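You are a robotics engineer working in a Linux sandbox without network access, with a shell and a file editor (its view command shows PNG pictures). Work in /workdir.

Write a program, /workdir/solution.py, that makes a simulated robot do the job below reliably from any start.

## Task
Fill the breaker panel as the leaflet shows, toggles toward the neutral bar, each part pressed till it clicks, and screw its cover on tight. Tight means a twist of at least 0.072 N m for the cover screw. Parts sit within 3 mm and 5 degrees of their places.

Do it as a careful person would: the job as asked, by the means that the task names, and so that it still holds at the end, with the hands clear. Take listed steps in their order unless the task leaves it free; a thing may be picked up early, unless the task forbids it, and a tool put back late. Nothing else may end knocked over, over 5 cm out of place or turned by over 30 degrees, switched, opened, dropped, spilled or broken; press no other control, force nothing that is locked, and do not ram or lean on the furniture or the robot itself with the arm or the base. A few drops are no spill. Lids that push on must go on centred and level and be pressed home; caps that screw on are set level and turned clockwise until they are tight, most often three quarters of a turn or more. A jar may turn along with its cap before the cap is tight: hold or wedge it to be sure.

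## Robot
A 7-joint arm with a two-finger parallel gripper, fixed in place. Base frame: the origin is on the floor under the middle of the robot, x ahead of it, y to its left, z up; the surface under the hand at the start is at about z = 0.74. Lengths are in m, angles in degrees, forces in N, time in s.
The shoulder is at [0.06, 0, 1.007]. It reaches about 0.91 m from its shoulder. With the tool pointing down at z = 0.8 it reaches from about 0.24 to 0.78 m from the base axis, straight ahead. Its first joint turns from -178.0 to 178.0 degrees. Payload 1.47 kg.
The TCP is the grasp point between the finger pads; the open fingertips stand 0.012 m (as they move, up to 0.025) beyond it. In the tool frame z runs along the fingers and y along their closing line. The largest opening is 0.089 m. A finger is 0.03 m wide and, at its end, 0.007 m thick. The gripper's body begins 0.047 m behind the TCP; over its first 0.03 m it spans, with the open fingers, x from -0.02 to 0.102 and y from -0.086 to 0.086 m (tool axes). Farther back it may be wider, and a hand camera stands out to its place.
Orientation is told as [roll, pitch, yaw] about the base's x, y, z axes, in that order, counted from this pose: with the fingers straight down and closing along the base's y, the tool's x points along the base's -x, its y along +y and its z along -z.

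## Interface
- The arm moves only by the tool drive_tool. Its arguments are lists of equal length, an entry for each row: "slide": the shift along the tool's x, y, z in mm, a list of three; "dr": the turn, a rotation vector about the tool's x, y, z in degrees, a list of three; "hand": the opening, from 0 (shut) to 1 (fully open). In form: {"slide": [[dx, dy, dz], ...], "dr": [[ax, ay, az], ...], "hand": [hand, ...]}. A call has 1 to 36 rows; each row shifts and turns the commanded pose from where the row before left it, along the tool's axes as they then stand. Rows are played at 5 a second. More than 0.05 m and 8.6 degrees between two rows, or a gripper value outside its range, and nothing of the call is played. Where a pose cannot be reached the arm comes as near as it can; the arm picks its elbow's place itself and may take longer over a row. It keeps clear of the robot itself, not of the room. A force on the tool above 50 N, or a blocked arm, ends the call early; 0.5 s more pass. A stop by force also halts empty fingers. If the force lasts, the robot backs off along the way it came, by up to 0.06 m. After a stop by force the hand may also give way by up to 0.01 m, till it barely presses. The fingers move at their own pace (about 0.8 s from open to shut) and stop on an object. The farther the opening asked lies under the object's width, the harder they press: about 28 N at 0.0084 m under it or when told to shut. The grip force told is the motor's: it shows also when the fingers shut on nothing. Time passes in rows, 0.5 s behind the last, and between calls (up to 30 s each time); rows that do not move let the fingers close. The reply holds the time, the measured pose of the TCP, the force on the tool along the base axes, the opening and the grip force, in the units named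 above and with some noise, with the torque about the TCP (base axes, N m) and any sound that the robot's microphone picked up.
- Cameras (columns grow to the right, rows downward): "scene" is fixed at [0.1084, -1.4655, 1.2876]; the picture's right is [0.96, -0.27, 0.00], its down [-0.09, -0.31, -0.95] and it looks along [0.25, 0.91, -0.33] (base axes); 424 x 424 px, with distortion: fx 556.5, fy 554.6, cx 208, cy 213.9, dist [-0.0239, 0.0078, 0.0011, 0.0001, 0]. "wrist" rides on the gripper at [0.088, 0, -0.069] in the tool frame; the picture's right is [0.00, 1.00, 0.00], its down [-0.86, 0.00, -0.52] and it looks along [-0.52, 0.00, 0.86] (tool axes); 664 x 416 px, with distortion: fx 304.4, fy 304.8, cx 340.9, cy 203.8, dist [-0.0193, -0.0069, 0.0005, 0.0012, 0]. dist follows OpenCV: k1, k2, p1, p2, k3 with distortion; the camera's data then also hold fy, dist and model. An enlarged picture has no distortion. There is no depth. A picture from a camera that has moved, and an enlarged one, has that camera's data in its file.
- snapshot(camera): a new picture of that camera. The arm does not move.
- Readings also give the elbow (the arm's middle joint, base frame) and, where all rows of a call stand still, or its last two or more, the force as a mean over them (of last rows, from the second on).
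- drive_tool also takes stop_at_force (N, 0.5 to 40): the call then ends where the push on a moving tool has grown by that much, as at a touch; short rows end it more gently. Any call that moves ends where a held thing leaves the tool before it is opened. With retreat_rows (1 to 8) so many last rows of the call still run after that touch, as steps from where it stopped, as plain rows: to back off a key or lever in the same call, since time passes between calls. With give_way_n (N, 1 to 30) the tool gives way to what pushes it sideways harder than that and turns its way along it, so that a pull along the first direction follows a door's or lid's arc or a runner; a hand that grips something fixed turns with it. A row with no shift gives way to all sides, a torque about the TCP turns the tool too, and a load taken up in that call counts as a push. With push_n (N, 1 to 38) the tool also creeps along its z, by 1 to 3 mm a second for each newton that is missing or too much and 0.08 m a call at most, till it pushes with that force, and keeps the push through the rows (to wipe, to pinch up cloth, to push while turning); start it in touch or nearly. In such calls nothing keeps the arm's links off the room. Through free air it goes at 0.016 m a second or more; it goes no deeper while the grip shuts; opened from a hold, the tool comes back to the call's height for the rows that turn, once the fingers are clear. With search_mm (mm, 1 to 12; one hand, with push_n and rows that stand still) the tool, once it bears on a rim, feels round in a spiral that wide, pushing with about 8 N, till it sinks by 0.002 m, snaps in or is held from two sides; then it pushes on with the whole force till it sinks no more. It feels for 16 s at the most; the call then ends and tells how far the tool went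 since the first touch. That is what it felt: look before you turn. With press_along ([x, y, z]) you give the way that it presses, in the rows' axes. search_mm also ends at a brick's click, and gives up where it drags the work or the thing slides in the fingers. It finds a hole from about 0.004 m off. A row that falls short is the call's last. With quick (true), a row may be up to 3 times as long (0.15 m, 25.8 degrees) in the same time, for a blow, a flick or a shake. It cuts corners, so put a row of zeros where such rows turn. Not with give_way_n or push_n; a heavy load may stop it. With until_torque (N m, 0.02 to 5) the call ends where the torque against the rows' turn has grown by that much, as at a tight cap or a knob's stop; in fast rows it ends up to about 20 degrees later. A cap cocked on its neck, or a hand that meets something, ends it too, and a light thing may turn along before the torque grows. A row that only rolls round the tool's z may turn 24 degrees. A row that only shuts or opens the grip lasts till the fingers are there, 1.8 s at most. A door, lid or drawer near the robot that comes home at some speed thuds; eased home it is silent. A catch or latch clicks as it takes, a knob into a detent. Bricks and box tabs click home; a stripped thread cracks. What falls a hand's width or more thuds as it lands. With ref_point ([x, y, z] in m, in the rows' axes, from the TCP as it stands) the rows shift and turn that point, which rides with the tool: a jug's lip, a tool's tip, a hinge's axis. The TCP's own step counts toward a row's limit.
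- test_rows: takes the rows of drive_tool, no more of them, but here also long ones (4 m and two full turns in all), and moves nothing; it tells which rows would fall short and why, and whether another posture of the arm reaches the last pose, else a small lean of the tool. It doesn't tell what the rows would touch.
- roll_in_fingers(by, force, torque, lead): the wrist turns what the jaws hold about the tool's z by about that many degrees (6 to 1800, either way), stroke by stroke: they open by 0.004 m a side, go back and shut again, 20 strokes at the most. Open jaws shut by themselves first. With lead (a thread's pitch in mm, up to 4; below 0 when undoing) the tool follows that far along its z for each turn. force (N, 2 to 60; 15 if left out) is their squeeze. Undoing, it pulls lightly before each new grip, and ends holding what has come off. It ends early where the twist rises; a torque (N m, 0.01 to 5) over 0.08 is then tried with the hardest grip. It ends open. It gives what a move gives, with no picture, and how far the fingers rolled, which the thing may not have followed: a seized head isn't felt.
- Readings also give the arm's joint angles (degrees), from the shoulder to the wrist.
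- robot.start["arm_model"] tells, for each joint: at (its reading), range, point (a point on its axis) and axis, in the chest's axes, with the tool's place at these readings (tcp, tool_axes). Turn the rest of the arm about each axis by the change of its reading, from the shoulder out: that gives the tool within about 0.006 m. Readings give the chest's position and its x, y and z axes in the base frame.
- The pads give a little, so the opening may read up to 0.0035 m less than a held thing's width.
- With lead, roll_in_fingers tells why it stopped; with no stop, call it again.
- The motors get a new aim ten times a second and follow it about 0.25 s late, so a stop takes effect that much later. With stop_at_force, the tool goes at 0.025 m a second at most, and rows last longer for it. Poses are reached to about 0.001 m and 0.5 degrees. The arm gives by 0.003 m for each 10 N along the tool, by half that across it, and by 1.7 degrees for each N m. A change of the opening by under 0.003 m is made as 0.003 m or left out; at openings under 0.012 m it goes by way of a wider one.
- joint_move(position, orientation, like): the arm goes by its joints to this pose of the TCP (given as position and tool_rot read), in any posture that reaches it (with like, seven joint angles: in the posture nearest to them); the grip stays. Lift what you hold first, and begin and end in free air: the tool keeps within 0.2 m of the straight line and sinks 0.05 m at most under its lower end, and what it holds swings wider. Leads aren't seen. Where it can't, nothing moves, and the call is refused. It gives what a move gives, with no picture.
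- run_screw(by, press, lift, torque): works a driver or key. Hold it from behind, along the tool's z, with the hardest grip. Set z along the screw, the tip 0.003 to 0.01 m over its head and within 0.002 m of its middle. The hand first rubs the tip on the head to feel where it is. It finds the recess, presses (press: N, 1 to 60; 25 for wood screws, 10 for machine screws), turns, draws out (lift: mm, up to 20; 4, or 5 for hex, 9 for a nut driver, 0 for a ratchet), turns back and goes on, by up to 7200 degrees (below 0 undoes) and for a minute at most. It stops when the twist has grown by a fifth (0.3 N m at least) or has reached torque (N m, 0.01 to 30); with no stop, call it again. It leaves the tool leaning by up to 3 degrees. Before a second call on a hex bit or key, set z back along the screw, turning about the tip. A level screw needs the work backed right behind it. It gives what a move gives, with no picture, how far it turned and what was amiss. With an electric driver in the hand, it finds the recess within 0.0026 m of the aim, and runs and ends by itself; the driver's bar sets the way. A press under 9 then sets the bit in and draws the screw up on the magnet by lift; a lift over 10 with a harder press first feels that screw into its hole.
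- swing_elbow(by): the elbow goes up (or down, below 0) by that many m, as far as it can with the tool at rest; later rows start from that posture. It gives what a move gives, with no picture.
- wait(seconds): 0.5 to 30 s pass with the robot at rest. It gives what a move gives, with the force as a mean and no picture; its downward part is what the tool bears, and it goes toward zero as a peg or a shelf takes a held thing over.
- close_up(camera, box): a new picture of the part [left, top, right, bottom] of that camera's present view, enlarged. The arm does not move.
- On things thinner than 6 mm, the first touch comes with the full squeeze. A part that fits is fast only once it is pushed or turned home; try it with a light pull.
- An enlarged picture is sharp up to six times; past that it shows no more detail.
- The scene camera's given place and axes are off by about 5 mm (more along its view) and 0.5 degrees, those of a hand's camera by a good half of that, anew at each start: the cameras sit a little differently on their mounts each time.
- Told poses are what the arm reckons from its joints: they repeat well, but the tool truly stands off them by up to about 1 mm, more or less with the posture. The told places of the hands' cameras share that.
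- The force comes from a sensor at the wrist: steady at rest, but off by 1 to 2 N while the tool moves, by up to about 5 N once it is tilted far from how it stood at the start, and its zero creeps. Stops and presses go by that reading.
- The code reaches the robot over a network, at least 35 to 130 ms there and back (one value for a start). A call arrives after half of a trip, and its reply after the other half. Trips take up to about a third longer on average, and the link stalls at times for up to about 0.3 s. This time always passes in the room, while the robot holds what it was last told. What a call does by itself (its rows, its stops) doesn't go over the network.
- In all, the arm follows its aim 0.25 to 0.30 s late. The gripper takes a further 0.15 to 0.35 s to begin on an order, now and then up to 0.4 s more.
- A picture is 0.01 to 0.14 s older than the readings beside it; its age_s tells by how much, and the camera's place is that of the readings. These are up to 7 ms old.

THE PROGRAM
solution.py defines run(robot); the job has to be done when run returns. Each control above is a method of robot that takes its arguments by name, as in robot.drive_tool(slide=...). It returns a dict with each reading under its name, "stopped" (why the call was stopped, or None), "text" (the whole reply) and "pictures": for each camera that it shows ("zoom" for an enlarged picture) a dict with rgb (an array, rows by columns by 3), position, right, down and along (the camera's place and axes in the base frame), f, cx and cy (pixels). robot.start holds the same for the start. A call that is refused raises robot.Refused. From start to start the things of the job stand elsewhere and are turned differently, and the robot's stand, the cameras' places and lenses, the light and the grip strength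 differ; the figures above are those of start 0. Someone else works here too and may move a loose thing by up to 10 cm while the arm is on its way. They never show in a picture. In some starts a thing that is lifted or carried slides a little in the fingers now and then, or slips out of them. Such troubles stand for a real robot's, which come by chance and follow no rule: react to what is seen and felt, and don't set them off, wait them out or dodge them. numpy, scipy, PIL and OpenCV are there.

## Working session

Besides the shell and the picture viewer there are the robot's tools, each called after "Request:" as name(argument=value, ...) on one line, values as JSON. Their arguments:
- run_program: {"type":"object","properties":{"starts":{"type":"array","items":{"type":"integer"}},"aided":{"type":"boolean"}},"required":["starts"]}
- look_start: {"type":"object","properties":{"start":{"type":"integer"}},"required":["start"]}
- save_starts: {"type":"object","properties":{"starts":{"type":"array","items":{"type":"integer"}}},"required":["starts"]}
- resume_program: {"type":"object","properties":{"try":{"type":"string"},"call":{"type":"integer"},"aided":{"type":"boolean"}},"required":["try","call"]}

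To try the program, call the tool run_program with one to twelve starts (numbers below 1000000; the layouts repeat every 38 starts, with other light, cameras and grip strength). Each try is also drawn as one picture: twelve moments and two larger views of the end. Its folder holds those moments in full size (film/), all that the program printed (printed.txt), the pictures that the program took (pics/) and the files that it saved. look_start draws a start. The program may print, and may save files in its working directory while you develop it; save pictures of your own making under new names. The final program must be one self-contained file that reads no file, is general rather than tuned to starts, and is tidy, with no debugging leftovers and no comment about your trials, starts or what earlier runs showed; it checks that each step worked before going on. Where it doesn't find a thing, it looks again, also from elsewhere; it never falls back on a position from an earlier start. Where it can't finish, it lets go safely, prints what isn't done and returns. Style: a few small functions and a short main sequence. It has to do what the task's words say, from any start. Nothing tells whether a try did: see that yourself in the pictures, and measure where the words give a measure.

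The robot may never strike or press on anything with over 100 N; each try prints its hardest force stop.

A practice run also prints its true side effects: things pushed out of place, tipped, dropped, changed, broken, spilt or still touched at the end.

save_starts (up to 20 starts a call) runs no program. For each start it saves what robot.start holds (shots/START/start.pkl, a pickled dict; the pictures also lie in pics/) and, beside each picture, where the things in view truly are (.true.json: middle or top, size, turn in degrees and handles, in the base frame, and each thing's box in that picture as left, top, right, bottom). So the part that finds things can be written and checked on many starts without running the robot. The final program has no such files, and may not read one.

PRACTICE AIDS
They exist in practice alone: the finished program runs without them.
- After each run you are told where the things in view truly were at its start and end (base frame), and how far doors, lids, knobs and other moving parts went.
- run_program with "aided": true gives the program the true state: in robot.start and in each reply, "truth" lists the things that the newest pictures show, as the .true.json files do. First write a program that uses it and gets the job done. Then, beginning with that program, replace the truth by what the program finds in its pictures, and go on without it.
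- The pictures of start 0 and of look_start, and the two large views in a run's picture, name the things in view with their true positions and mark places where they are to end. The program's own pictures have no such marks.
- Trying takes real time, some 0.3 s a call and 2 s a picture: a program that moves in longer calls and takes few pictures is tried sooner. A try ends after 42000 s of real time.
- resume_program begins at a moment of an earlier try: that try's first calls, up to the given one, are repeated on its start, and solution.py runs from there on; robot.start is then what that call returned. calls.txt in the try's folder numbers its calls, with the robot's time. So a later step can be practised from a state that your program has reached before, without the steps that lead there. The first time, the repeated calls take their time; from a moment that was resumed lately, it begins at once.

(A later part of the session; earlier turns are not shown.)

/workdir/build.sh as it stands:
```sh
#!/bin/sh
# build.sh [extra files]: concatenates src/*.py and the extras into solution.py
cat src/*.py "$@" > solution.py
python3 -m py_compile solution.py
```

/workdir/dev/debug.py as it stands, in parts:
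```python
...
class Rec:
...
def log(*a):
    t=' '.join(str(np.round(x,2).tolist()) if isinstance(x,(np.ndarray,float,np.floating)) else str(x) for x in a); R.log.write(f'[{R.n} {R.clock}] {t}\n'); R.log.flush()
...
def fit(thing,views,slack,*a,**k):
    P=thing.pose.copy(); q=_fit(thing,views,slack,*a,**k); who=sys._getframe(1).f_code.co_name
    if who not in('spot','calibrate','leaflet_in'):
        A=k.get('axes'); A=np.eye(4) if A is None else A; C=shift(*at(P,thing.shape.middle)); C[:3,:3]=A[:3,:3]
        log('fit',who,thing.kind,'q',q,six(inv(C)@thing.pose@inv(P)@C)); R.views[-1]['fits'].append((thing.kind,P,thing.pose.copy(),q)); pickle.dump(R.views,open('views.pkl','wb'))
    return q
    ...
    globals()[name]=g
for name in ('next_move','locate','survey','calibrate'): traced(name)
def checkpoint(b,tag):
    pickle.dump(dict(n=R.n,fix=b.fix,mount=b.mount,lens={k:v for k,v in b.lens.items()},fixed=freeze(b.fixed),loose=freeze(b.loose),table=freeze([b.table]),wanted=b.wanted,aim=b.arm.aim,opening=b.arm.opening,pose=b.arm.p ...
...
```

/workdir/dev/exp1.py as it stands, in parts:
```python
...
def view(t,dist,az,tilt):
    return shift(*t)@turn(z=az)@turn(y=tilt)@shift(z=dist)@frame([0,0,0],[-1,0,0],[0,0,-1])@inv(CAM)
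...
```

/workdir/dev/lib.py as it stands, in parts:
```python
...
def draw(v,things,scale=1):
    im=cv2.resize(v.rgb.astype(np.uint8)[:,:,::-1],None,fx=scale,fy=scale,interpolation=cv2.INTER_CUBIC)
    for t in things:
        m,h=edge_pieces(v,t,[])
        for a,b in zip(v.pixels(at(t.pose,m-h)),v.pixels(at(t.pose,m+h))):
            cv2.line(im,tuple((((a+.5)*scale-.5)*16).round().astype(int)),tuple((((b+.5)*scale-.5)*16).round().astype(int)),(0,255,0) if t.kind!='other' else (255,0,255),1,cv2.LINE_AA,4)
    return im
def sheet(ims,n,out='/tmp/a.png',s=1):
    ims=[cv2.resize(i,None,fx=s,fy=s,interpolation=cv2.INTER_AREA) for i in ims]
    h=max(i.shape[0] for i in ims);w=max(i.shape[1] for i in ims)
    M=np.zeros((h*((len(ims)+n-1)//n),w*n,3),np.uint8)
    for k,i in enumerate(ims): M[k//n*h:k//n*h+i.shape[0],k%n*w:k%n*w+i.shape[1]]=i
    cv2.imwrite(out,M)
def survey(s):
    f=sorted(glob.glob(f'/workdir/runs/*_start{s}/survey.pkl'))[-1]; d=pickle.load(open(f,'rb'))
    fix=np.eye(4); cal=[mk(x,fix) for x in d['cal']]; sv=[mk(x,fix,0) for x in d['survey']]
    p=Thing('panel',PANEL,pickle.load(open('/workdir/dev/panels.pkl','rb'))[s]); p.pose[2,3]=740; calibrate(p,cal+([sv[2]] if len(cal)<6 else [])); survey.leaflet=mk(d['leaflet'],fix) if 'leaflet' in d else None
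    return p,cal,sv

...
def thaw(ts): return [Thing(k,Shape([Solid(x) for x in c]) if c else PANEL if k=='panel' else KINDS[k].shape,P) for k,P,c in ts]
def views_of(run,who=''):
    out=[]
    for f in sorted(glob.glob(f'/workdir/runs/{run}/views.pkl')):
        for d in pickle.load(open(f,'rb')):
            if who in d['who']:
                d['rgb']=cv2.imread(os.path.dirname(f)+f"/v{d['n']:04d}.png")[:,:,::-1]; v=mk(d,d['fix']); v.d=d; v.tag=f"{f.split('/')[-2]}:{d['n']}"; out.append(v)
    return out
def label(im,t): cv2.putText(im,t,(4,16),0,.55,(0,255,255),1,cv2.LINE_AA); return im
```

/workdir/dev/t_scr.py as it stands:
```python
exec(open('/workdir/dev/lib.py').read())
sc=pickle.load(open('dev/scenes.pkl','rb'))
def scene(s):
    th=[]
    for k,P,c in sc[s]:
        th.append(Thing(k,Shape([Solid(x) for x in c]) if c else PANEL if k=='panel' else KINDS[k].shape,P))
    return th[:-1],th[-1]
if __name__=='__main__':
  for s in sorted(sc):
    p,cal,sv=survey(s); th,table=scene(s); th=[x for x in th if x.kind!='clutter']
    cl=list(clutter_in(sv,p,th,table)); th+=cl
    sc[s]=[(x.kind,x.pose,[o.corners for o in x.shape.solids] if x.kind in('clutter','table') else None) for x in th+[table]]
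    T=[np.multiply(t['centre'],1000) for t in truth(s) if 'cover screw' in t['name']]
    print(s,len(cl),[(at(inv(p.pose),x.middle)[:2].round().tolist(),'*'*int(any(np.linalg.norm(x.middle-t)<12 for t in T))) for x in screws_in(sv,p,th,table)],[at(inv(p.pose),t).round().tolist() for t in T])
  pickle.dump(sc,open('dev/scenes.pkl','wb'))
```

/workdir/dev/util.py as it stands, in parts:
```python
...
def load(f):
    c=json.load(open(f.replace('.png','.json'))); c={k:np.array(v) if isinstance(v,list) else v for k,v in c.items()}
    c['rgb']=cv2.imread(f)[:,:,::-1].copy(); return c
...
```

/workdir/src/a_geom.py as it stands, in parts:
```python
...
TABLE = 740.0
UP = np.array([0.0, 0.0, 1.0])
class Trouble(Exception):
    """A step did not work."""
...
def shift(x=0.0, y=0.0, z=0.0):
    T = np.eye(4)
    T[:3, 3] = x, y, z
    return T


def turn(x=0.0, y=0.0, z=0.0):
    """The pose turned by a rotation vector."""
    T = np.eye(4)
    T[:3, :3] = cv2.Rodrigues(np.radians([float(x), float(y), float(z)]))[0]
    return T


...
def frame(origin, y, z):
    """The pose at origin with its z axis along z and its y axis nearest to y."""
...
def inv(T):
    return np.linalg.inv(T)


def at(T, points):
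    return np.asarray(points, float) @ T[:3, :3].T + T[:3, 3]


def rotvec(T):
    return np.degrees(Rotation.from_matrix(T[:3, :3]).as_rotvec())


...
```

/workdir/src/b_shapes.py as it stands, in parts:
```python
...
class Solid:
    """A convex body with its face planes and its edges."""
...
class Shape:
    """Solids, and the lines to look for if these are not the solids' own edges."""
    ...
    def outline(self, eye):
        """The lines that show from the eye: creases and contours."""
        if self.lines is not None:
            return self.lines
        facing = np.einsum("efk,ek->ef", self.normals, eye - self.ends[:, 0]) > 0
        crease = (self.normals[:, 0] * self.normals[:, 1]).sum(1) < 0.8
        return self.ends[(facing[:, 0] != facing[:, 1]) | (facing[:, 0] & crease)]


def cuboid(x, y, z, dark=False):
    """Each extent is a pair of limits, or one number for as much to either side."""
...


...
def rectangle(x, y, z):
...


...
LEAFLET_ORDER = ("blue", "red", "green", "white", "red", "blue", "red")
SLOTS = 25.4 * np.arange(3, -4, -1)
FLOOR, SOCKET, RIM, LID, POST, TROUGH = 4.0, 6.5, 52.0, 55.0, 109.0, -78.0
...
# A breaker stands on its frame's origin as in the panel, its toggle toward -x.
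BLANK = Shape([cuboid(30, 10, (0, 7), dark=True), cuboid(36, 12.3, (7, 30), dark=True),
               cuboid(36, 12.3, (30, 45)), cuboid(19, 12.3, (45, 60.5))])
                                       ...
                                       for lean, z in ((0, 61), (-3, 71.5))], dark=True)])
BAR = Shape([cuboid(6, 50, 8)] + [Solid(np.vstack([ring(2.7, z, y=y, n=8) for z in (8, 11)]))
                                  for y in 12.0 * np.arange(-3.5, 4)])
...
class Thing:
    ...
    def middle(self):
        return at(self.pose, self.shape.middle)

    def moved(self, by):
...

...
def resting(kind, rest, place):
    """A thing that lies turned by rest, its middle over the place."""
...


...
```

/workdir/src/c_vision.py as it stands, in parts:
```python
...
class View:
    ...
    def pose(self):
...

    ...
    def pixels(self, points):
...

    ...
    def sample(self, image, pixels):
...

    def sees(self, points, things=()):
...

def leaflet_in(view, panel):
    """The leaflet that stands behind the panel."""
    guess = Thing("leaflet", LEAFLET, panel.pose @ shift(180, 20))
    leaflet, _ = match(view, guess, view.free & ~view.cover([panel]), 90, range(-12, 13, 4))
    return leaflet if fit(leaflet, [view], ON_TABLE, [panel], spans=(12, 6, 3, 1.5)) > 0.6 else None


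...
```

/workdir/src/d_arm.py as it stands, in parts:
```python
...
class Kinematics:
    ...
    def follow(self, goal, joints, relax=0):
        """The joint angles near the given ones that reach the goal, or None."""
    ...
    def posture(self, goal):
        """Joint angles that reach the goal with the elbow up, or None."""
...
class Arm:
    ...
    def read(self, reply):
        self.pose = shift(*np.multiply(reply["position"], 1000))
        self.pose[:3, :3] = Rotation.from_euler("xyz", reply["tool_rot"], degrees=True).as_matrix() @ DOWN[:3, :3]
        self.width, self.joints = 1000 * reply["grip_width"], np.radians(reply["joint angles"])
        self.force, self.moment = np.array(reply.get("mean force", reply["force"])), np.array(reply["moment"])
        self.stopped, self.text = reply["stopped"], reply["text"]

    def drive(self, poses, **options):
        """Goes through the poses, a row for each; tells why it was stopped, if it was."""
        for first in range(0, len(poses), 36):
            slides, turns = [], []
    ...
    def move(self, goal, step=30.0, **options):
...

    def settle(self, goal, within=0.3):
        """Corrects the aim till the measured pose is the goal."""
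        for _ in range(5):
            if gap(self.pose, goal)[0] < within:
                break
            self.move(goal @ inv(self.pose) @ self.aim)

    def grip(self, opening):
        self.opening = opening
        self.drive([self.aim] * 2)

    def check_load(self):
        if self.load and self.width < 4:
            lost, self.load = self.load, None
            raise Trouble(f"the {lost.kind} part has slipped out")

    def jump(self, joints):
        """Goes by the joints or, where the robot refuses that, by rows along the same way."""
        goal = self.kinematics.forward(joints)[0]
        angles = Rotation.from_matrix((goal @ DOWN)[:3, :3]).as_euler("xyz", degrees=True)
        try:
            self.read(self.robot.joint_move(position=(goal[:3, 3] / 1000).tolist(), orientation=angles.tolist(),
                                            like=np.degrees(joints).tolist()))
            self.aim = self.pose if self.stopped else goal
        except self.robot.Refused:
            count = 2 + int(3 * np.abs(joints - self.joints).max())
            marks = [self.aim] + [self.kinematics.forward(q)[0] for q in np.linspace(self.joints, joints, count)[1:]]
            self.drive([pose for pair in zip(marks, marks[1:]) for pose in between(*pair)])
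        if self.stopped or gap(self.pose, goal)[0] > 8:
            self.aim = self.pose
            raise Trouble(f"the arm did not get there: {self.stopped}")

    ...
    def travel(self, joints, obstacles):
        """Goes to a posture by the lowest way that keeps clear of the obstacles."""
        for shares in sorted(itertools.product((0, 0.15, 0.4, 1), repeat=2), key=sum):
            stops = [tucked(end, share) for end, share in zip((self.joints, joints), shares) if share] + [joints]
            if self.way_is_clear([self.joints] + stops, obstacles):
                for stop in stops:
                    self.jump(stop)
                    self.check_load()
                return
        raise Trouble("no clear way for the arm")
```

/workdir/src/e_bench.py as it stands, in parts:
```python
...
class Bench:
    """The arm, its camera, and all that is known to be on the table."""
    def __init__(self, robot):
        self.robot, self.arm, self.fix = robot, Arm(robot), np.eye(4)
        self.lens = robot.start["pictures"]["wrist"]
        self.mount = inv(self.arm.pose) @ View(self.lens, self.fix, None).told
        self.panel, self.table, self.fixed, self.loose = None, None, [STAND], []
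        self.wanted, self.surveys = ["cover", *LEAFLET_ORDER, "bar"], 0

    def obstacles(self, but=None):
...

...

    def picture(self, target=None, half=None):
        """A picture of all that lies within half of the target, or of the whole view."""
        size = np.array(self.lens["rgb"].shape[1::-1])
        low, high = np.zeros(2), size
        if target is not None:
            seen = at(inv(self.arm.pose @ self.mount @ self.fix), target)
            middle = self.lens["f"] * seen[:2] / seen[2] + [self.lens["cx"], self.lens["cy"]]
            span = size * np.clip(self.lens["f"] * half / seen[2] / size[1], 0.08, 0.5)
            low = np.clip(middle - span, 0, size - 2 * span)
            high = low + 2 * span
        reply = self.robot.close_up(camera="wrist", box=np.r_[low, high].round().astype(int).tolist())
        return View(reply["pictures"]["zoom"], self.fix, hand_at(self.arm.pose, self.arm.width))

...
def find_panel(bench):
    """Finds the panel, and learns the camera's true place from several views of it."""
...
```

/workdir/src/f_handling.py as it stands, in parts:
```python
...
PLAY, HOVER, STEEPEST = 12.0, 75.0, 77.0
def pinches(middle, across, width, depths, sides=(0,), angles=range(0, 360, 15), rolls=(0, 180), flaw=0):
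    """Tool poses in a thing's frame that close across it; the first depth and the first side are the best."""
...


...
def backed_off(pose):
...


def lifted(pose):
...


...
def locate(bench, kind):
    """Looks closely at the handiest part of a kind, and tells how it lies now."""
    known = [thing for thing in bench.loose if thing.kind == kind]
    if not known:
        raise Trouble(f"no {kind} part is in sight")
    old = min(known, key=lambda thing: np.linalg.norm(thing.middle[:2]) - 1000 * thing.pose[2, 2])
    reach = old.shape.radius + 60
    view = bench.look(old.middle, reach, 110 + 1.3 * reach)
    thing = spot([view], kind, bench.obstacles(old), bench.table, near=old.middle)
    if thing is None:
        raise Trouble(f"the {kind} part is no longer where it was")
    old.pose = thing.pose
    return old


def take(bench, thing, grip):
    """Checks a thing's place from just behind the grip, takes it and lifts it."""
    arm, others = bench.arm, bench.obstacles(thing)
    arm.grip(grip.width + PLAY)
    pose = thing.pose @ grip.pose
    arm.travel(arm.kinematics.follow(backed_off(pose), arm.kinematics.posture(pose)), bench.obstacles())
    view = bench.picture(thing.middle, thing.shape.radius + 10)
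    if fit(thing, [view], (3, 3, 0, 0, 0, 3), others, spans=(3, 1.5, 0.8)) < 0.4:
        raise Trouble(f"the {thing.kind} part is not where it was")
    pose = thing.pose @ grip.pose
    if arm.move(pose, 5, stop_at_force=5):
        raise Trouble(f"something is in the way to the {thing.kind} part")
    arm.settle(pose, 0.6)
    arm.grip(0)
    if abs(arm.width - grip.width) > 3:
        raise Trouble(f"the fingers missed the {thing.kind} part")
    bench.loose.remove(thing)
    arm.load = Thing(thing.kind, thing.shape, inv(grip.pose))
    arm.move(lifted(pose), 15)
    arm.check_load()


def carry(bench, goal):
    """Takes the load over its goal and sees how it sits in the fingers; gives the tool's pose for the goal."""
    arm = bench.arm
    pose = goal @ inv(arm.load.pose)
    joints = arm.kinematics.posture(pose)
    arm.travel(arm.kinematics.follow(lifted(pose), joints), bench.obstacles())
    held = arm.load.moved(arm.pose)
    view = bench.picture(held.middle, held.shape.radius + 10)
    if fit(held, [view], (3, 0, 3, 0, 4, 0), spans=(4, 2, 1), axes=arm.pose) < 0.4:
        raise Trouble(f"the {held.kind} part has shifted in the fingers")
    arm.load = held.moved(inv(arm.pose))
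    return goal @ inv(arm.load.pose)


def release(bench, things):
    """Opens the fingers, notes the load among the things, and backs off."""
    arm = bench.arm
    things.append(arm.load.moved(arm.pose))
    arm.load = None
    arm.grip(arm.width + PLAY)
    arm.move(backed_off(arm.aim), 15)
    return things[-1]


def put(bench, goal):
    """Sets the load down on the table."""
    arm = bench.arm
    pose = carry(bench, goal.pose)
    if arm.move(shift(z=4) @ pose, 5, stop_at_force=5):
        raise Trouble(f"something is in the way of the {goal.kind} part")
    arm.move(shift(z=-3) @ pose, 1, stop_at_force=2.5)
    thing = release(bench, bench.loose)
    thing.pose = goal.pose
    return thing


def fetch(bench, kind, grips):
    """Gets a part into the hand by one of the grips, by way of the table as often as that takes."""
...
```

View /tmp/a.png

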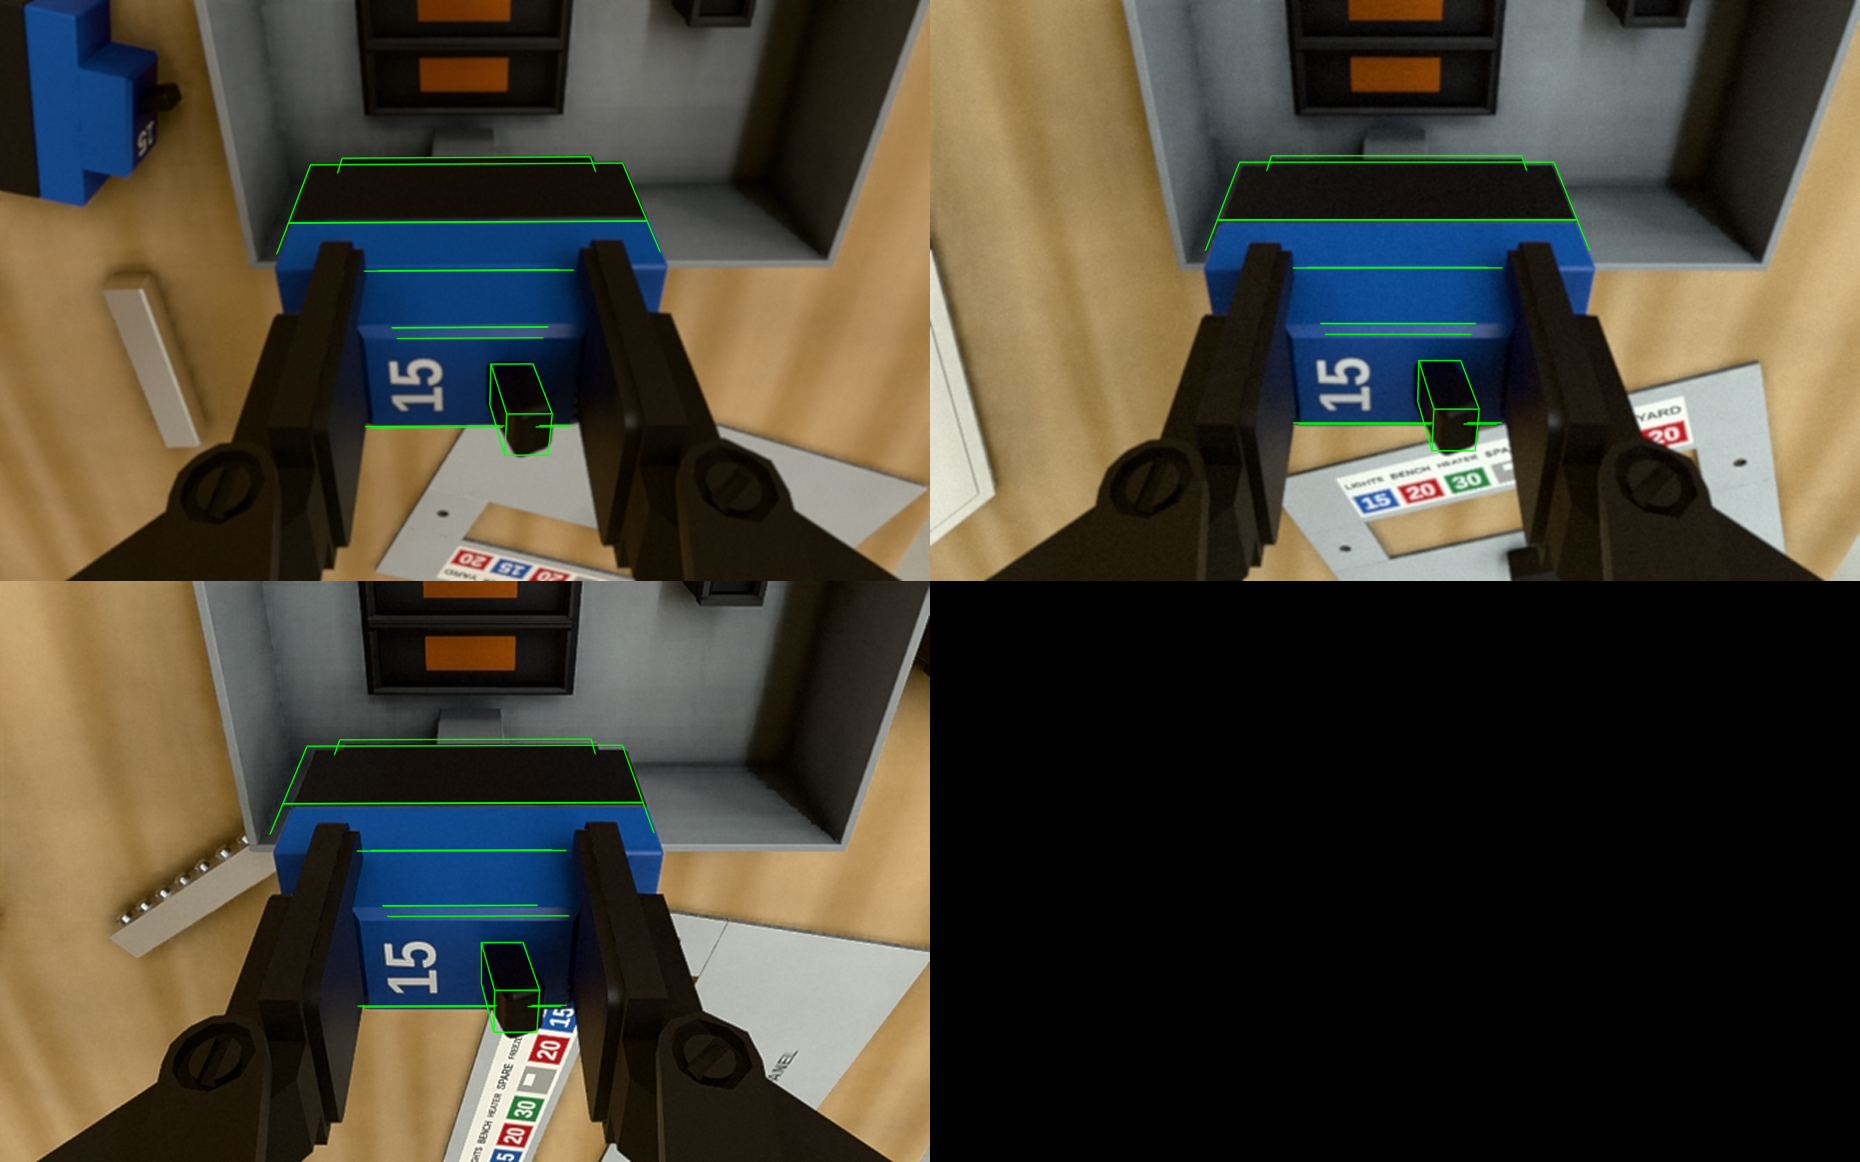

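```bash
cd /workdir; python3 - <<'E'
p='/workdir/src/b_shapes.py'; s=open(p).read()
a=s.index("BLANK = Shape"); b=s.index("BAR = Shape")
s=s[:a]+'''BLANK = Shape([cuboid(29.5, 9.3, (0, 6.3), dark=True), cuboid(35.6, 11.9, (6.3, 30), dark=True),
               cuboid(35.6, 11.9, (30, 44.9)), cuboid(19, 12.25, (44.9, 59.5)), cuboid(17.5, 10.8, (59.5, 61))])
BREAKER = Shape(BLANK.solids + [Solid([[x + lean, y, z] for x in (-8.3, -2.3) for y in (-5.6, 5.6)
                                       for lean, z in ((0, 61), (-4.1, 70.8))], dark=True)])
'''+s[b:]
s=s.replace("cuboid(19, 12.25, (44.9, 59.5)), cuboid(17.5, 10.8, (59.5, 61))])","""
               Solid(np.vstack([rectangle((-x, x), (-y, y), z)
                                for x, y, z in ((19, 12.25, 44.9), (19, 12.25, 59.5), (17.5, 10.75, 61))]))])""").replace("(30, 44.9)), \n","(30, 44.9)),\n")
s=s.replace("< 0.8\n        return self.ends","< 0.9\n        return self.ends")
open(p,'w').write(s)
E
cat > dev/x.py <<'E'
exec(open('/workdir/dev/lib.py').read())
def six(T): return np.r_[T[:3,3],rotvec(T)].round(1).tolist()
ims=[]
for v in views_of(sys.argv[1],'carry'):
    t=thaw(v.d['load'])[0].moved(v.hand.pose); P=t.pose.copy(); H=v.hand.pose; C=shift(*t.middle); C[:3,:3]=H[:3,:3]
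    q=fit(t,[v],(3,1.5,3,0,4,0),spans=(4,2,1,.6),axes=H); s=f"{v.tag} {v.d['who']} {q:.2f} {six(inv(C)@t.pose@inv(P)@C)}"
    th=thaw(v.d['things']); p=th[1]; P=p.pose.copy()
    if 'press' in v.d['who']: q=fit(p,[v],(1,1,0,0,0,.2),[t]+th[2:],spans=(2,1,.6)); s+=f" panel {q:.2f} {six(inv(P)@p.pose)}"
    print(s); ims.append(draw(v,[t,p]))
sheet(ims,3)
E
python3 dev/x.py '021*'
```

```text
021_start15:43 carry<put 0.81 [-0.3, 0.3, -0.9, -0.0, 0.0, -0.0]
021_start15:55 carry<press_home 0.89 [0.8, 0.5, -0.0, -0.0, 0.2, 0.0] panel 1.00 [-0.1, -0.2, 0.0, 0.0, 0.0, 0.1]
021_start16:38 carry<put 0.85 [-0.3, -0.1, 0.0, -0.0, 0.0, -0.0]
021_start16:51 carry<press_home 0.92 [-0.1, 0.4, 0.0, -0.0, -0.1, -0.0] panel 1.00 [0.0, 0.2, 0.0, 0.0, 0.0, -0.0]
021_start18:41 carry<put 0.89 [-0.3, -1.0, -0.0, -0.0, 0.0, 0.0]
021_start18:56 carry<press_home 0.94 [-0.5, 1.3, 0.1, 0.0, -0.2, 0.0] panel 1.00 [-0.7, -0.3, 0.0, 0.0, 0.0, -0.0]
```

```bash
cd /workdir; python3 - <<'E'
p='/workdir/src/c_vision.py'; s=open(p).read()
s=s.replace('''def leaflet_in(''','''def ripple(view, bar):
    """How plainly the view shows the row of studs where the bar has it."""
    ys = np.arange(-48, 48, 0.5)
    points = at(bar.pose, [[[x, y, z] for y in ys] for x in (-2, 0, 2) for z in (9, 10.5)])
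    greys = view.sample(np.log(view.smooth + 30), view.pixels(points))
    waves = [np.abs(np.exp(2j * np.pi * ys / pitch) @ greys) / len(ys) for pitch in (12, 6)]
    return np.linalg.norm(waves, axis=(0, 2)).mean() * (bar.pose[2, 2] > -0.5)


def rolled_by_studs(view, bar, others):
    """Of the ways that a bar can lie along its line, the one that the view bears out."""
    line = frame([0, 0, 0], bar.pose[:3, 1], UP)
    options = [resting("bar", line @ turn(y=roll), [*bar.middle[:2], TABLE]) for roll in (0, 90, 180, 270)]
    scores = [fit(option, [view], (4, 4, 0, 0, 0, 2), others) + 4 * max(ripple(view, option), 0.02 * (option.pose[2, 2] < -0.5)) for option in options]
    return options[np.argmax(scores)]


def leaflet_in(''')
open(p,'w').write(s)
E
cat > dev/x.py <<'E'
__name__='x'
exec(open('/workdir/dev/t_scr.py').read())
ims=[]
for s in range(20):
    p,cal,sv=survey(s); th,table=scene(s); bar=[t for t in th if t.kind=='bar'][0]; others=[t for t in th if t is not bar]
    v=min([v for v in sv if v.sees(at(bar.pose,[[0,-50,0],[0,50,0]])).all()],key=lambda v:np.linalg.norm((v.eye-bar.middle)[:2]))
    line = frame([0, 0, 0], bar.pose[:3, 1], UP)
    options = [resting("bar", line @ turn(y=roll), [*bar.middle[:2], TABLE]) for roll in (0, 90, 180, 270)]
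    print(s,[(round(float(fit(o,[v],(4,4,0,0,0,2),others)),2),round(float(ripple(v,o)),3)) for o in options])
    b=rolled_by_studs(v,bar,others); c=(v.pixels(b.middle)*3).astype(int)
    im=cv2.resize(v.rgb.astype(np.uint8)[:,:,::-1],None,fx=3,fy=3,interpolation=cv2.INTER_CUBIC)
    cv2.arrowedLine(im,*[tuple((v.pixels(at(b.pose,[0,0,z]))*3).astype(int)) for z in (14,30)],(0,255,0),2)
    im=cv2.copyMakeBorder(im,200,200,200,200,0); ims.append(label(im[c[1]+20:c[1]+380,c[0]+20:c[0]+380].copy(),f'{s} up{b.pose[2,2]:.0f}'))
sheet(ims,5)
E
python3 dev/x.py
```

```text
0 [(0.25, 0.005), (0.69, 0.022), (0.71, 0.0), (0.83, 0.242)]
1 [(0.26, 0.007), (0.86, 0.361), (0.68, 0.0), (0.45, 0.007)]
2 [(0.15, 0.007), (0.79, 0.199), (0.67, 0.0), (0.47, 0.009)]
3 [(0.22, 0.001), (0.79, 0.239), (0.66, 0.0), (0.64, 0.028)]
4 [(0.16, 0.029), (0.73, 0.301), (0.4, 0.0), (0.51, 0.014)]
5 [(0.18, 0.002), (0.89, 0.306), (0.47, 0.0), (0.64, 0.011)]
6 [(0.13, 0.02), (0.91, 0.317), (0.7, 0.0), (0.45, 0.006)]
7 [(0.21, 0.005), (0.55, 0.008), (0.63, 0.0), (0.76, 0.181)]
8 [(0.22, 0.004), (0.63, 0.316), (0.52, 0.0), (0.44, 0.01)]
9 [(0.2, 0.01), (0.7, 0.358), (0.45, 0.0), (0.5, 0.005)]Traceback (most recent call last):
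  File "/workdir/dev/x.py", line 6, in <module>
    v=min([v for v in sv if v.sees(at(bar.pose,[[0,-50,0],[0,50,0]])).all()],key=lambda v:np.linalg.norm((v.eye-bar.middle)[:2]))
ValueError: min() iterable argument is empty
```

View /tmp/a.png

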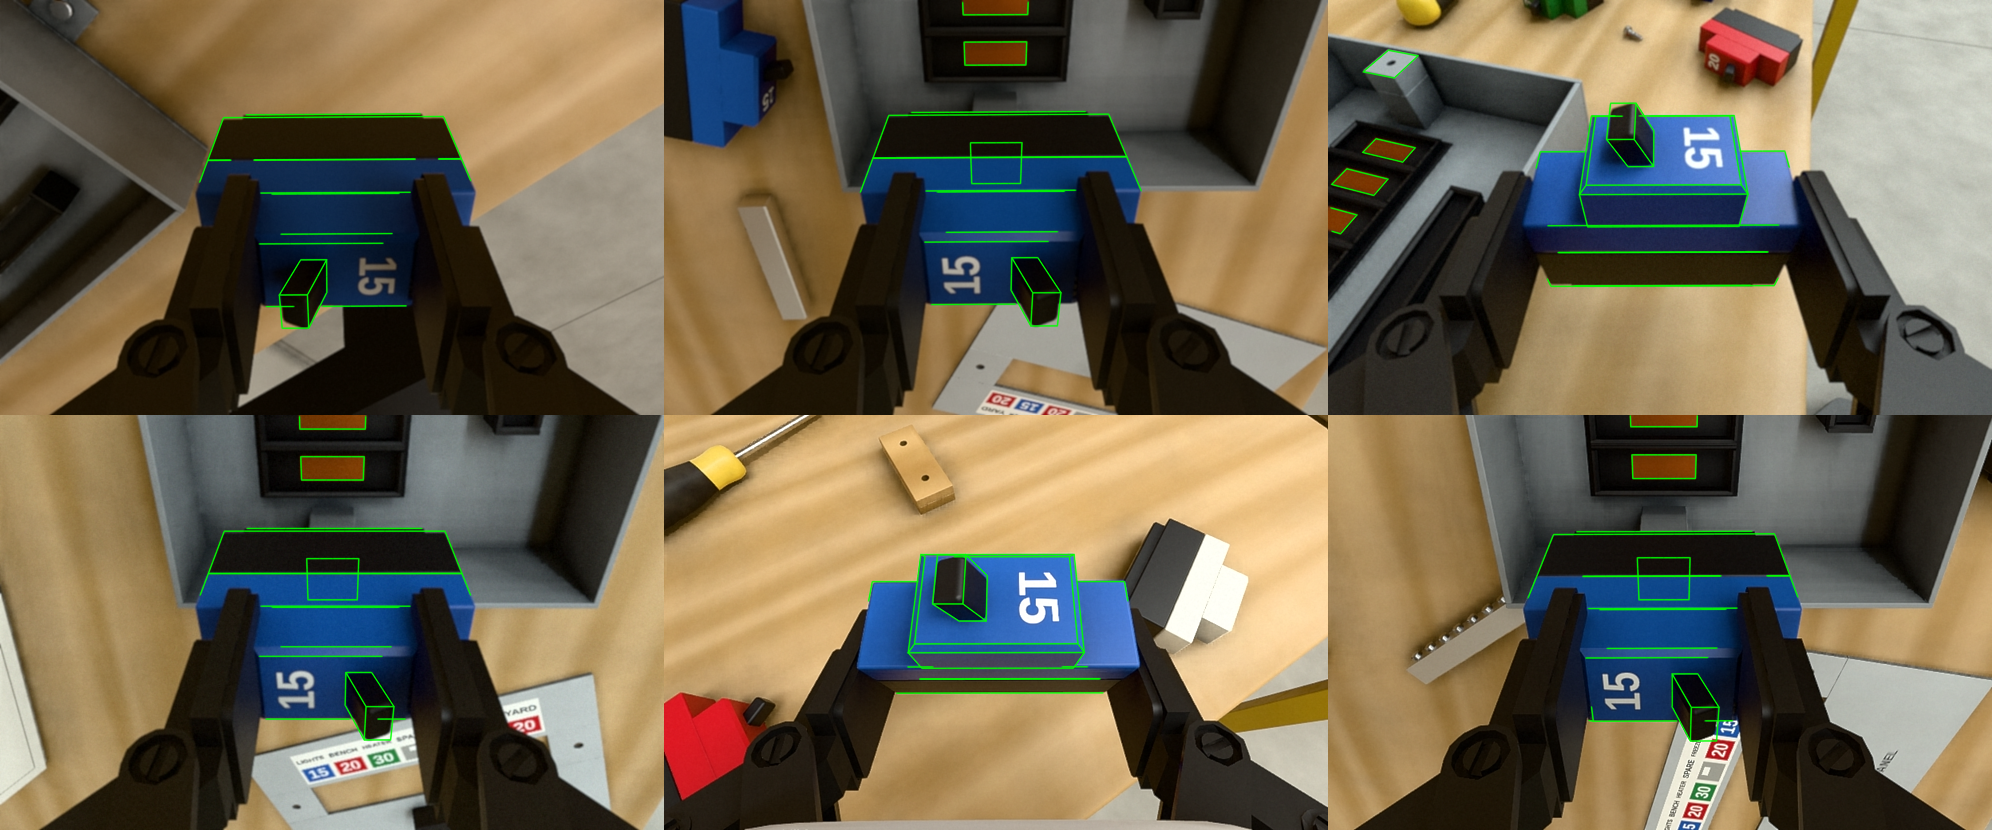

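```bash
cd /workdir; python3 - <<'E'
p='/workdir/src/c_vision.py'; s=open(p).read()
s=s.replace("    return np.linalg.norm(waves, axis=(0, 2)).mean() * (bar.pose[2, 2] > -0.5)","    return np.linalg.norm(waves, axis=(0, 2)).mean()")
a=s.index("    options = [resting(\"bar\", line"); b=s.index("def leaflet_in")
s=s[:a]+'''    options = [resting("bar", line @ turn(y=roll), [*bar.middle[:2], TABLE]) for roll in (0, 90, -90, 180)]
    for option in options:
        fit(option, [view], (4, 4, 0, 0, 0, 2), others)
    return options[np.argmax([ripple(view, option) for option in options[:3]] + [0.06])]


'''+s[b:]
open(p,'w').write(s)

p='/workdir/src/d_arm.py'; s=open(p).read()
a=s.index("    def settle"); b=s.index("    def grip(")
s=s[:a]+s[b:]
a=s.index("    def check_load"); b=s.index("    def jump(")
s=s[:a]+s[b:]
s=s.replace("                    self.check_load()\n","")
s=s.replace('''        self.stopped, self.text = reply["stopped"], reply["text"]
''','''        self.stopped, self.text = reply["stopped"], reply["text"]
        if self.load and (self.width < 3 or "left the tool" in self.text):
            lost, self.load, self.aim = self.load, None, self.pose
            raise Trouble(f"the {lost.kind} part has slipped out")
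''')
open(p,'w').write(s)

p='/workdir/src/f_handling.py'; s=open(p).read()
s=s.replace("    arm.settle(pose, 0.6)\n","").replace("    arm.check_load()\n","")
s=s.replace("    old.pose = thing.pose\n","    old.pose = (rolled_by_studs(view, thing, bench.obstacles(old)) if kind == \"bar\" else thing).pose\n")
s=s.replace("    arm.load = Thing(thing.kind, thing.shape, inv(grip.pose))\n","    arm.load, bench.taken_at = Thing(thing.kind, thing.shape, inv(grip.pose)), pose\n")
a=s.index("def carry"); b=s.index("def release")
s=s[:a]+'''def carry(bench, goal):
    """Takes the load over its goal and sees how it sits in the fingers; gives that view."""
    arm = bench.arm
    bench.hover(goal @ inv(arm.load.pose), lifted)
    held = arm.load.moved(arm.pose)
    view = bench.picture(held.middle, held.shape.radius + 25)
    if fit(held, [view], (3, 1.5, 3, 0, 4, 0), spans=(4, 2, 1, 0.6), axes=arm.pose) < 0.5:
        raise Trouble(f"the {held.kind} part has shifted in the fingers")
    arm.load = held.moved(inv(arm.pose))
    return view


'''+s[b:]
s=s.replace('''    pose = thing.pose @ grip.pose
    arm.travel(arm.kinematics.follow(backed_off(pose), arm.kinematics.posture(pose)), bench.obstacles())
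''','''    bench.hover(thing.pose @ grip.pose, backed_off)
''')
s=s.replace('''    pose = carry(bench, goal.pose)
''','''    carry(bench, goal.pose)
    pose = goal.pose @ inv(arm.load.pose)
''')
s+='''

def recover(bench):
    """Puts a load back where it was taken, and gets the hand clear."""
    arm = bench.arm
    if arm.load:
        arm.move(lifted(arm.aim), 10)
        bench.hover(bench.taken_at, lifted)
        arm.move(shift(z=-3) @ bench.taken_at, 3, stop_at_force=3)
        release(bench, bench.loose)
    elif arm.pose[2, 3] < TABLE + 110:
        arm.grip(min(89, arm.width + PLAY))
        arm.move(backed_off(arm.aim), 10)
'''
open(p,'w').write(s)

p='/workdir/src/e_bench.py'; s=open(p).read()
s=s.replace('''    def picture(self''','''    def hover(self, pose, away):
        """Goes to the place away from a pose, in a posture from which the arm gets to the pose."""
        kinematics = self.arm.kinematics
        joints = kinematics.posture(pose)
        joints = None if joints is None else kinematics.follow(away(pose), joints)
        if joints is None:
            raise Trouble("the place is out of reach")
        self.arm.travel(joints, self.obstacles())

    def picture(self''')
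s=s.replace("self.wanted, self.surveys = [\"cover\", *LEAFLET_ORDER, \"bar\"], 0","self.wanted, self.surveys, self.taken_at = [\"cover\", *LEAFLET_ORDER, \"bar\"], 0, None")
open(p,'w').write(s)
E
cat > src/g_job.py <<'E'


# ---------------------------------------------------------------- the job

def line_up(bench, place):
    """Carries the load over a place in the panel; gives the tool's pose for it, as one picture of both shows it."""
    arm = bench.arm
    view = carry(bench, bench.panel.pose @ place)
    others = bench.obstacles(bench.panel) + [arm.load.moved(arm.pose)]
    fit(bench.panel, [view], (0.5, 0.5, 0, 0, 0, 0.1), others, spans=(1.5, 0.8))
    return bench.panel.pose @ place @ inv(arm.load.pose)


def press_home(bench, place, aside=0):
    """Lowers the load, that far aside at first, and presses it into its place till it clicks."""
    arm, kind = bench.arm, bench.arm.load.kind
    for _ in range(3):
        pose = line_up(bench, place)
        beside = shift(*aside * bench.panel.pose[:3, 1]) @ pose
        arm.move(shift(z=HOVER - 5) @ beside)
        if arm.move(shift(z=8) @ beside, 5, stop_at_force=5):
            raise Trouble(f"something is in the way of the {kind} part")
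        arm.drive([shift(z=8) @ pose] * 2)
        arm.move(shift(z=-22) @ pose, 1.5, stop_at_force=40)
        if "snap" in arm.text:
            bench.wanted.remove(kind)
            release(bench, bench.fixed).pose = bench.panel.pose @ place
            return
        arm.move(lifted(pose), 10)
    raise Trouble(f"the {kind} part did not click")


def fit_bar(bench):
    fetch(bench, "bar", pinches([0, 0, 0], [1, 0, 0], 12, [0], angles=[0]))
    place = shift(TROUGH, 0, 26)
    press_home(bench, place)


def fit_breaker(bench, kind, y):
    fetch(bench, kind, pinches([0, 0, 53], [1, 0, 0], 38, [7], [5], angles=[0], rolls=[180]))
    press_home(bench, shift(0, y, SOCKET), aside=-3)


def persist(bench, step, *arguments):
    """Does a step; after each trouble it gets the hand clear, looks at the table anew and tries again."""
    for _ in range(4):
        try:
            return step(bench, *arguments)
        except Trouble as trouble:
            print(f"Trying again: {trouble}.")
            recover(bench)
            survey(bench)
    step(bench, *arguments)
E
cat > dev/m1.py <<'E'
def run(robot):
    global R; R=robot=Rec(robot)
    b=Bench(robot); find_panel(b); survey(b); checkpoint(b,'survey')
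    try:
        fit_bar(b); checkpoint(b,'bar')
    except Trouble as e: print(e); log('END',e); recover(b); survey(b)
    try:
        for k,y in list(zip(LEAFLET_ORDER,SLOTS))[:3]:
            persist(b,fit_breaker,k,y); checkpoint(b,f'{k}{y:.0f}')
    except Trouble as e: print(e); log('END',e)
E
sed -i "s/for name in ('next_move','locate','survey','calibrate')/for name in ('next_move','locate','survey','calibrate','take','put','press_home','recover')/" dev/debug.py
./build.sh dev/debug.py dev/m1.py
```

```text
(no output)
```

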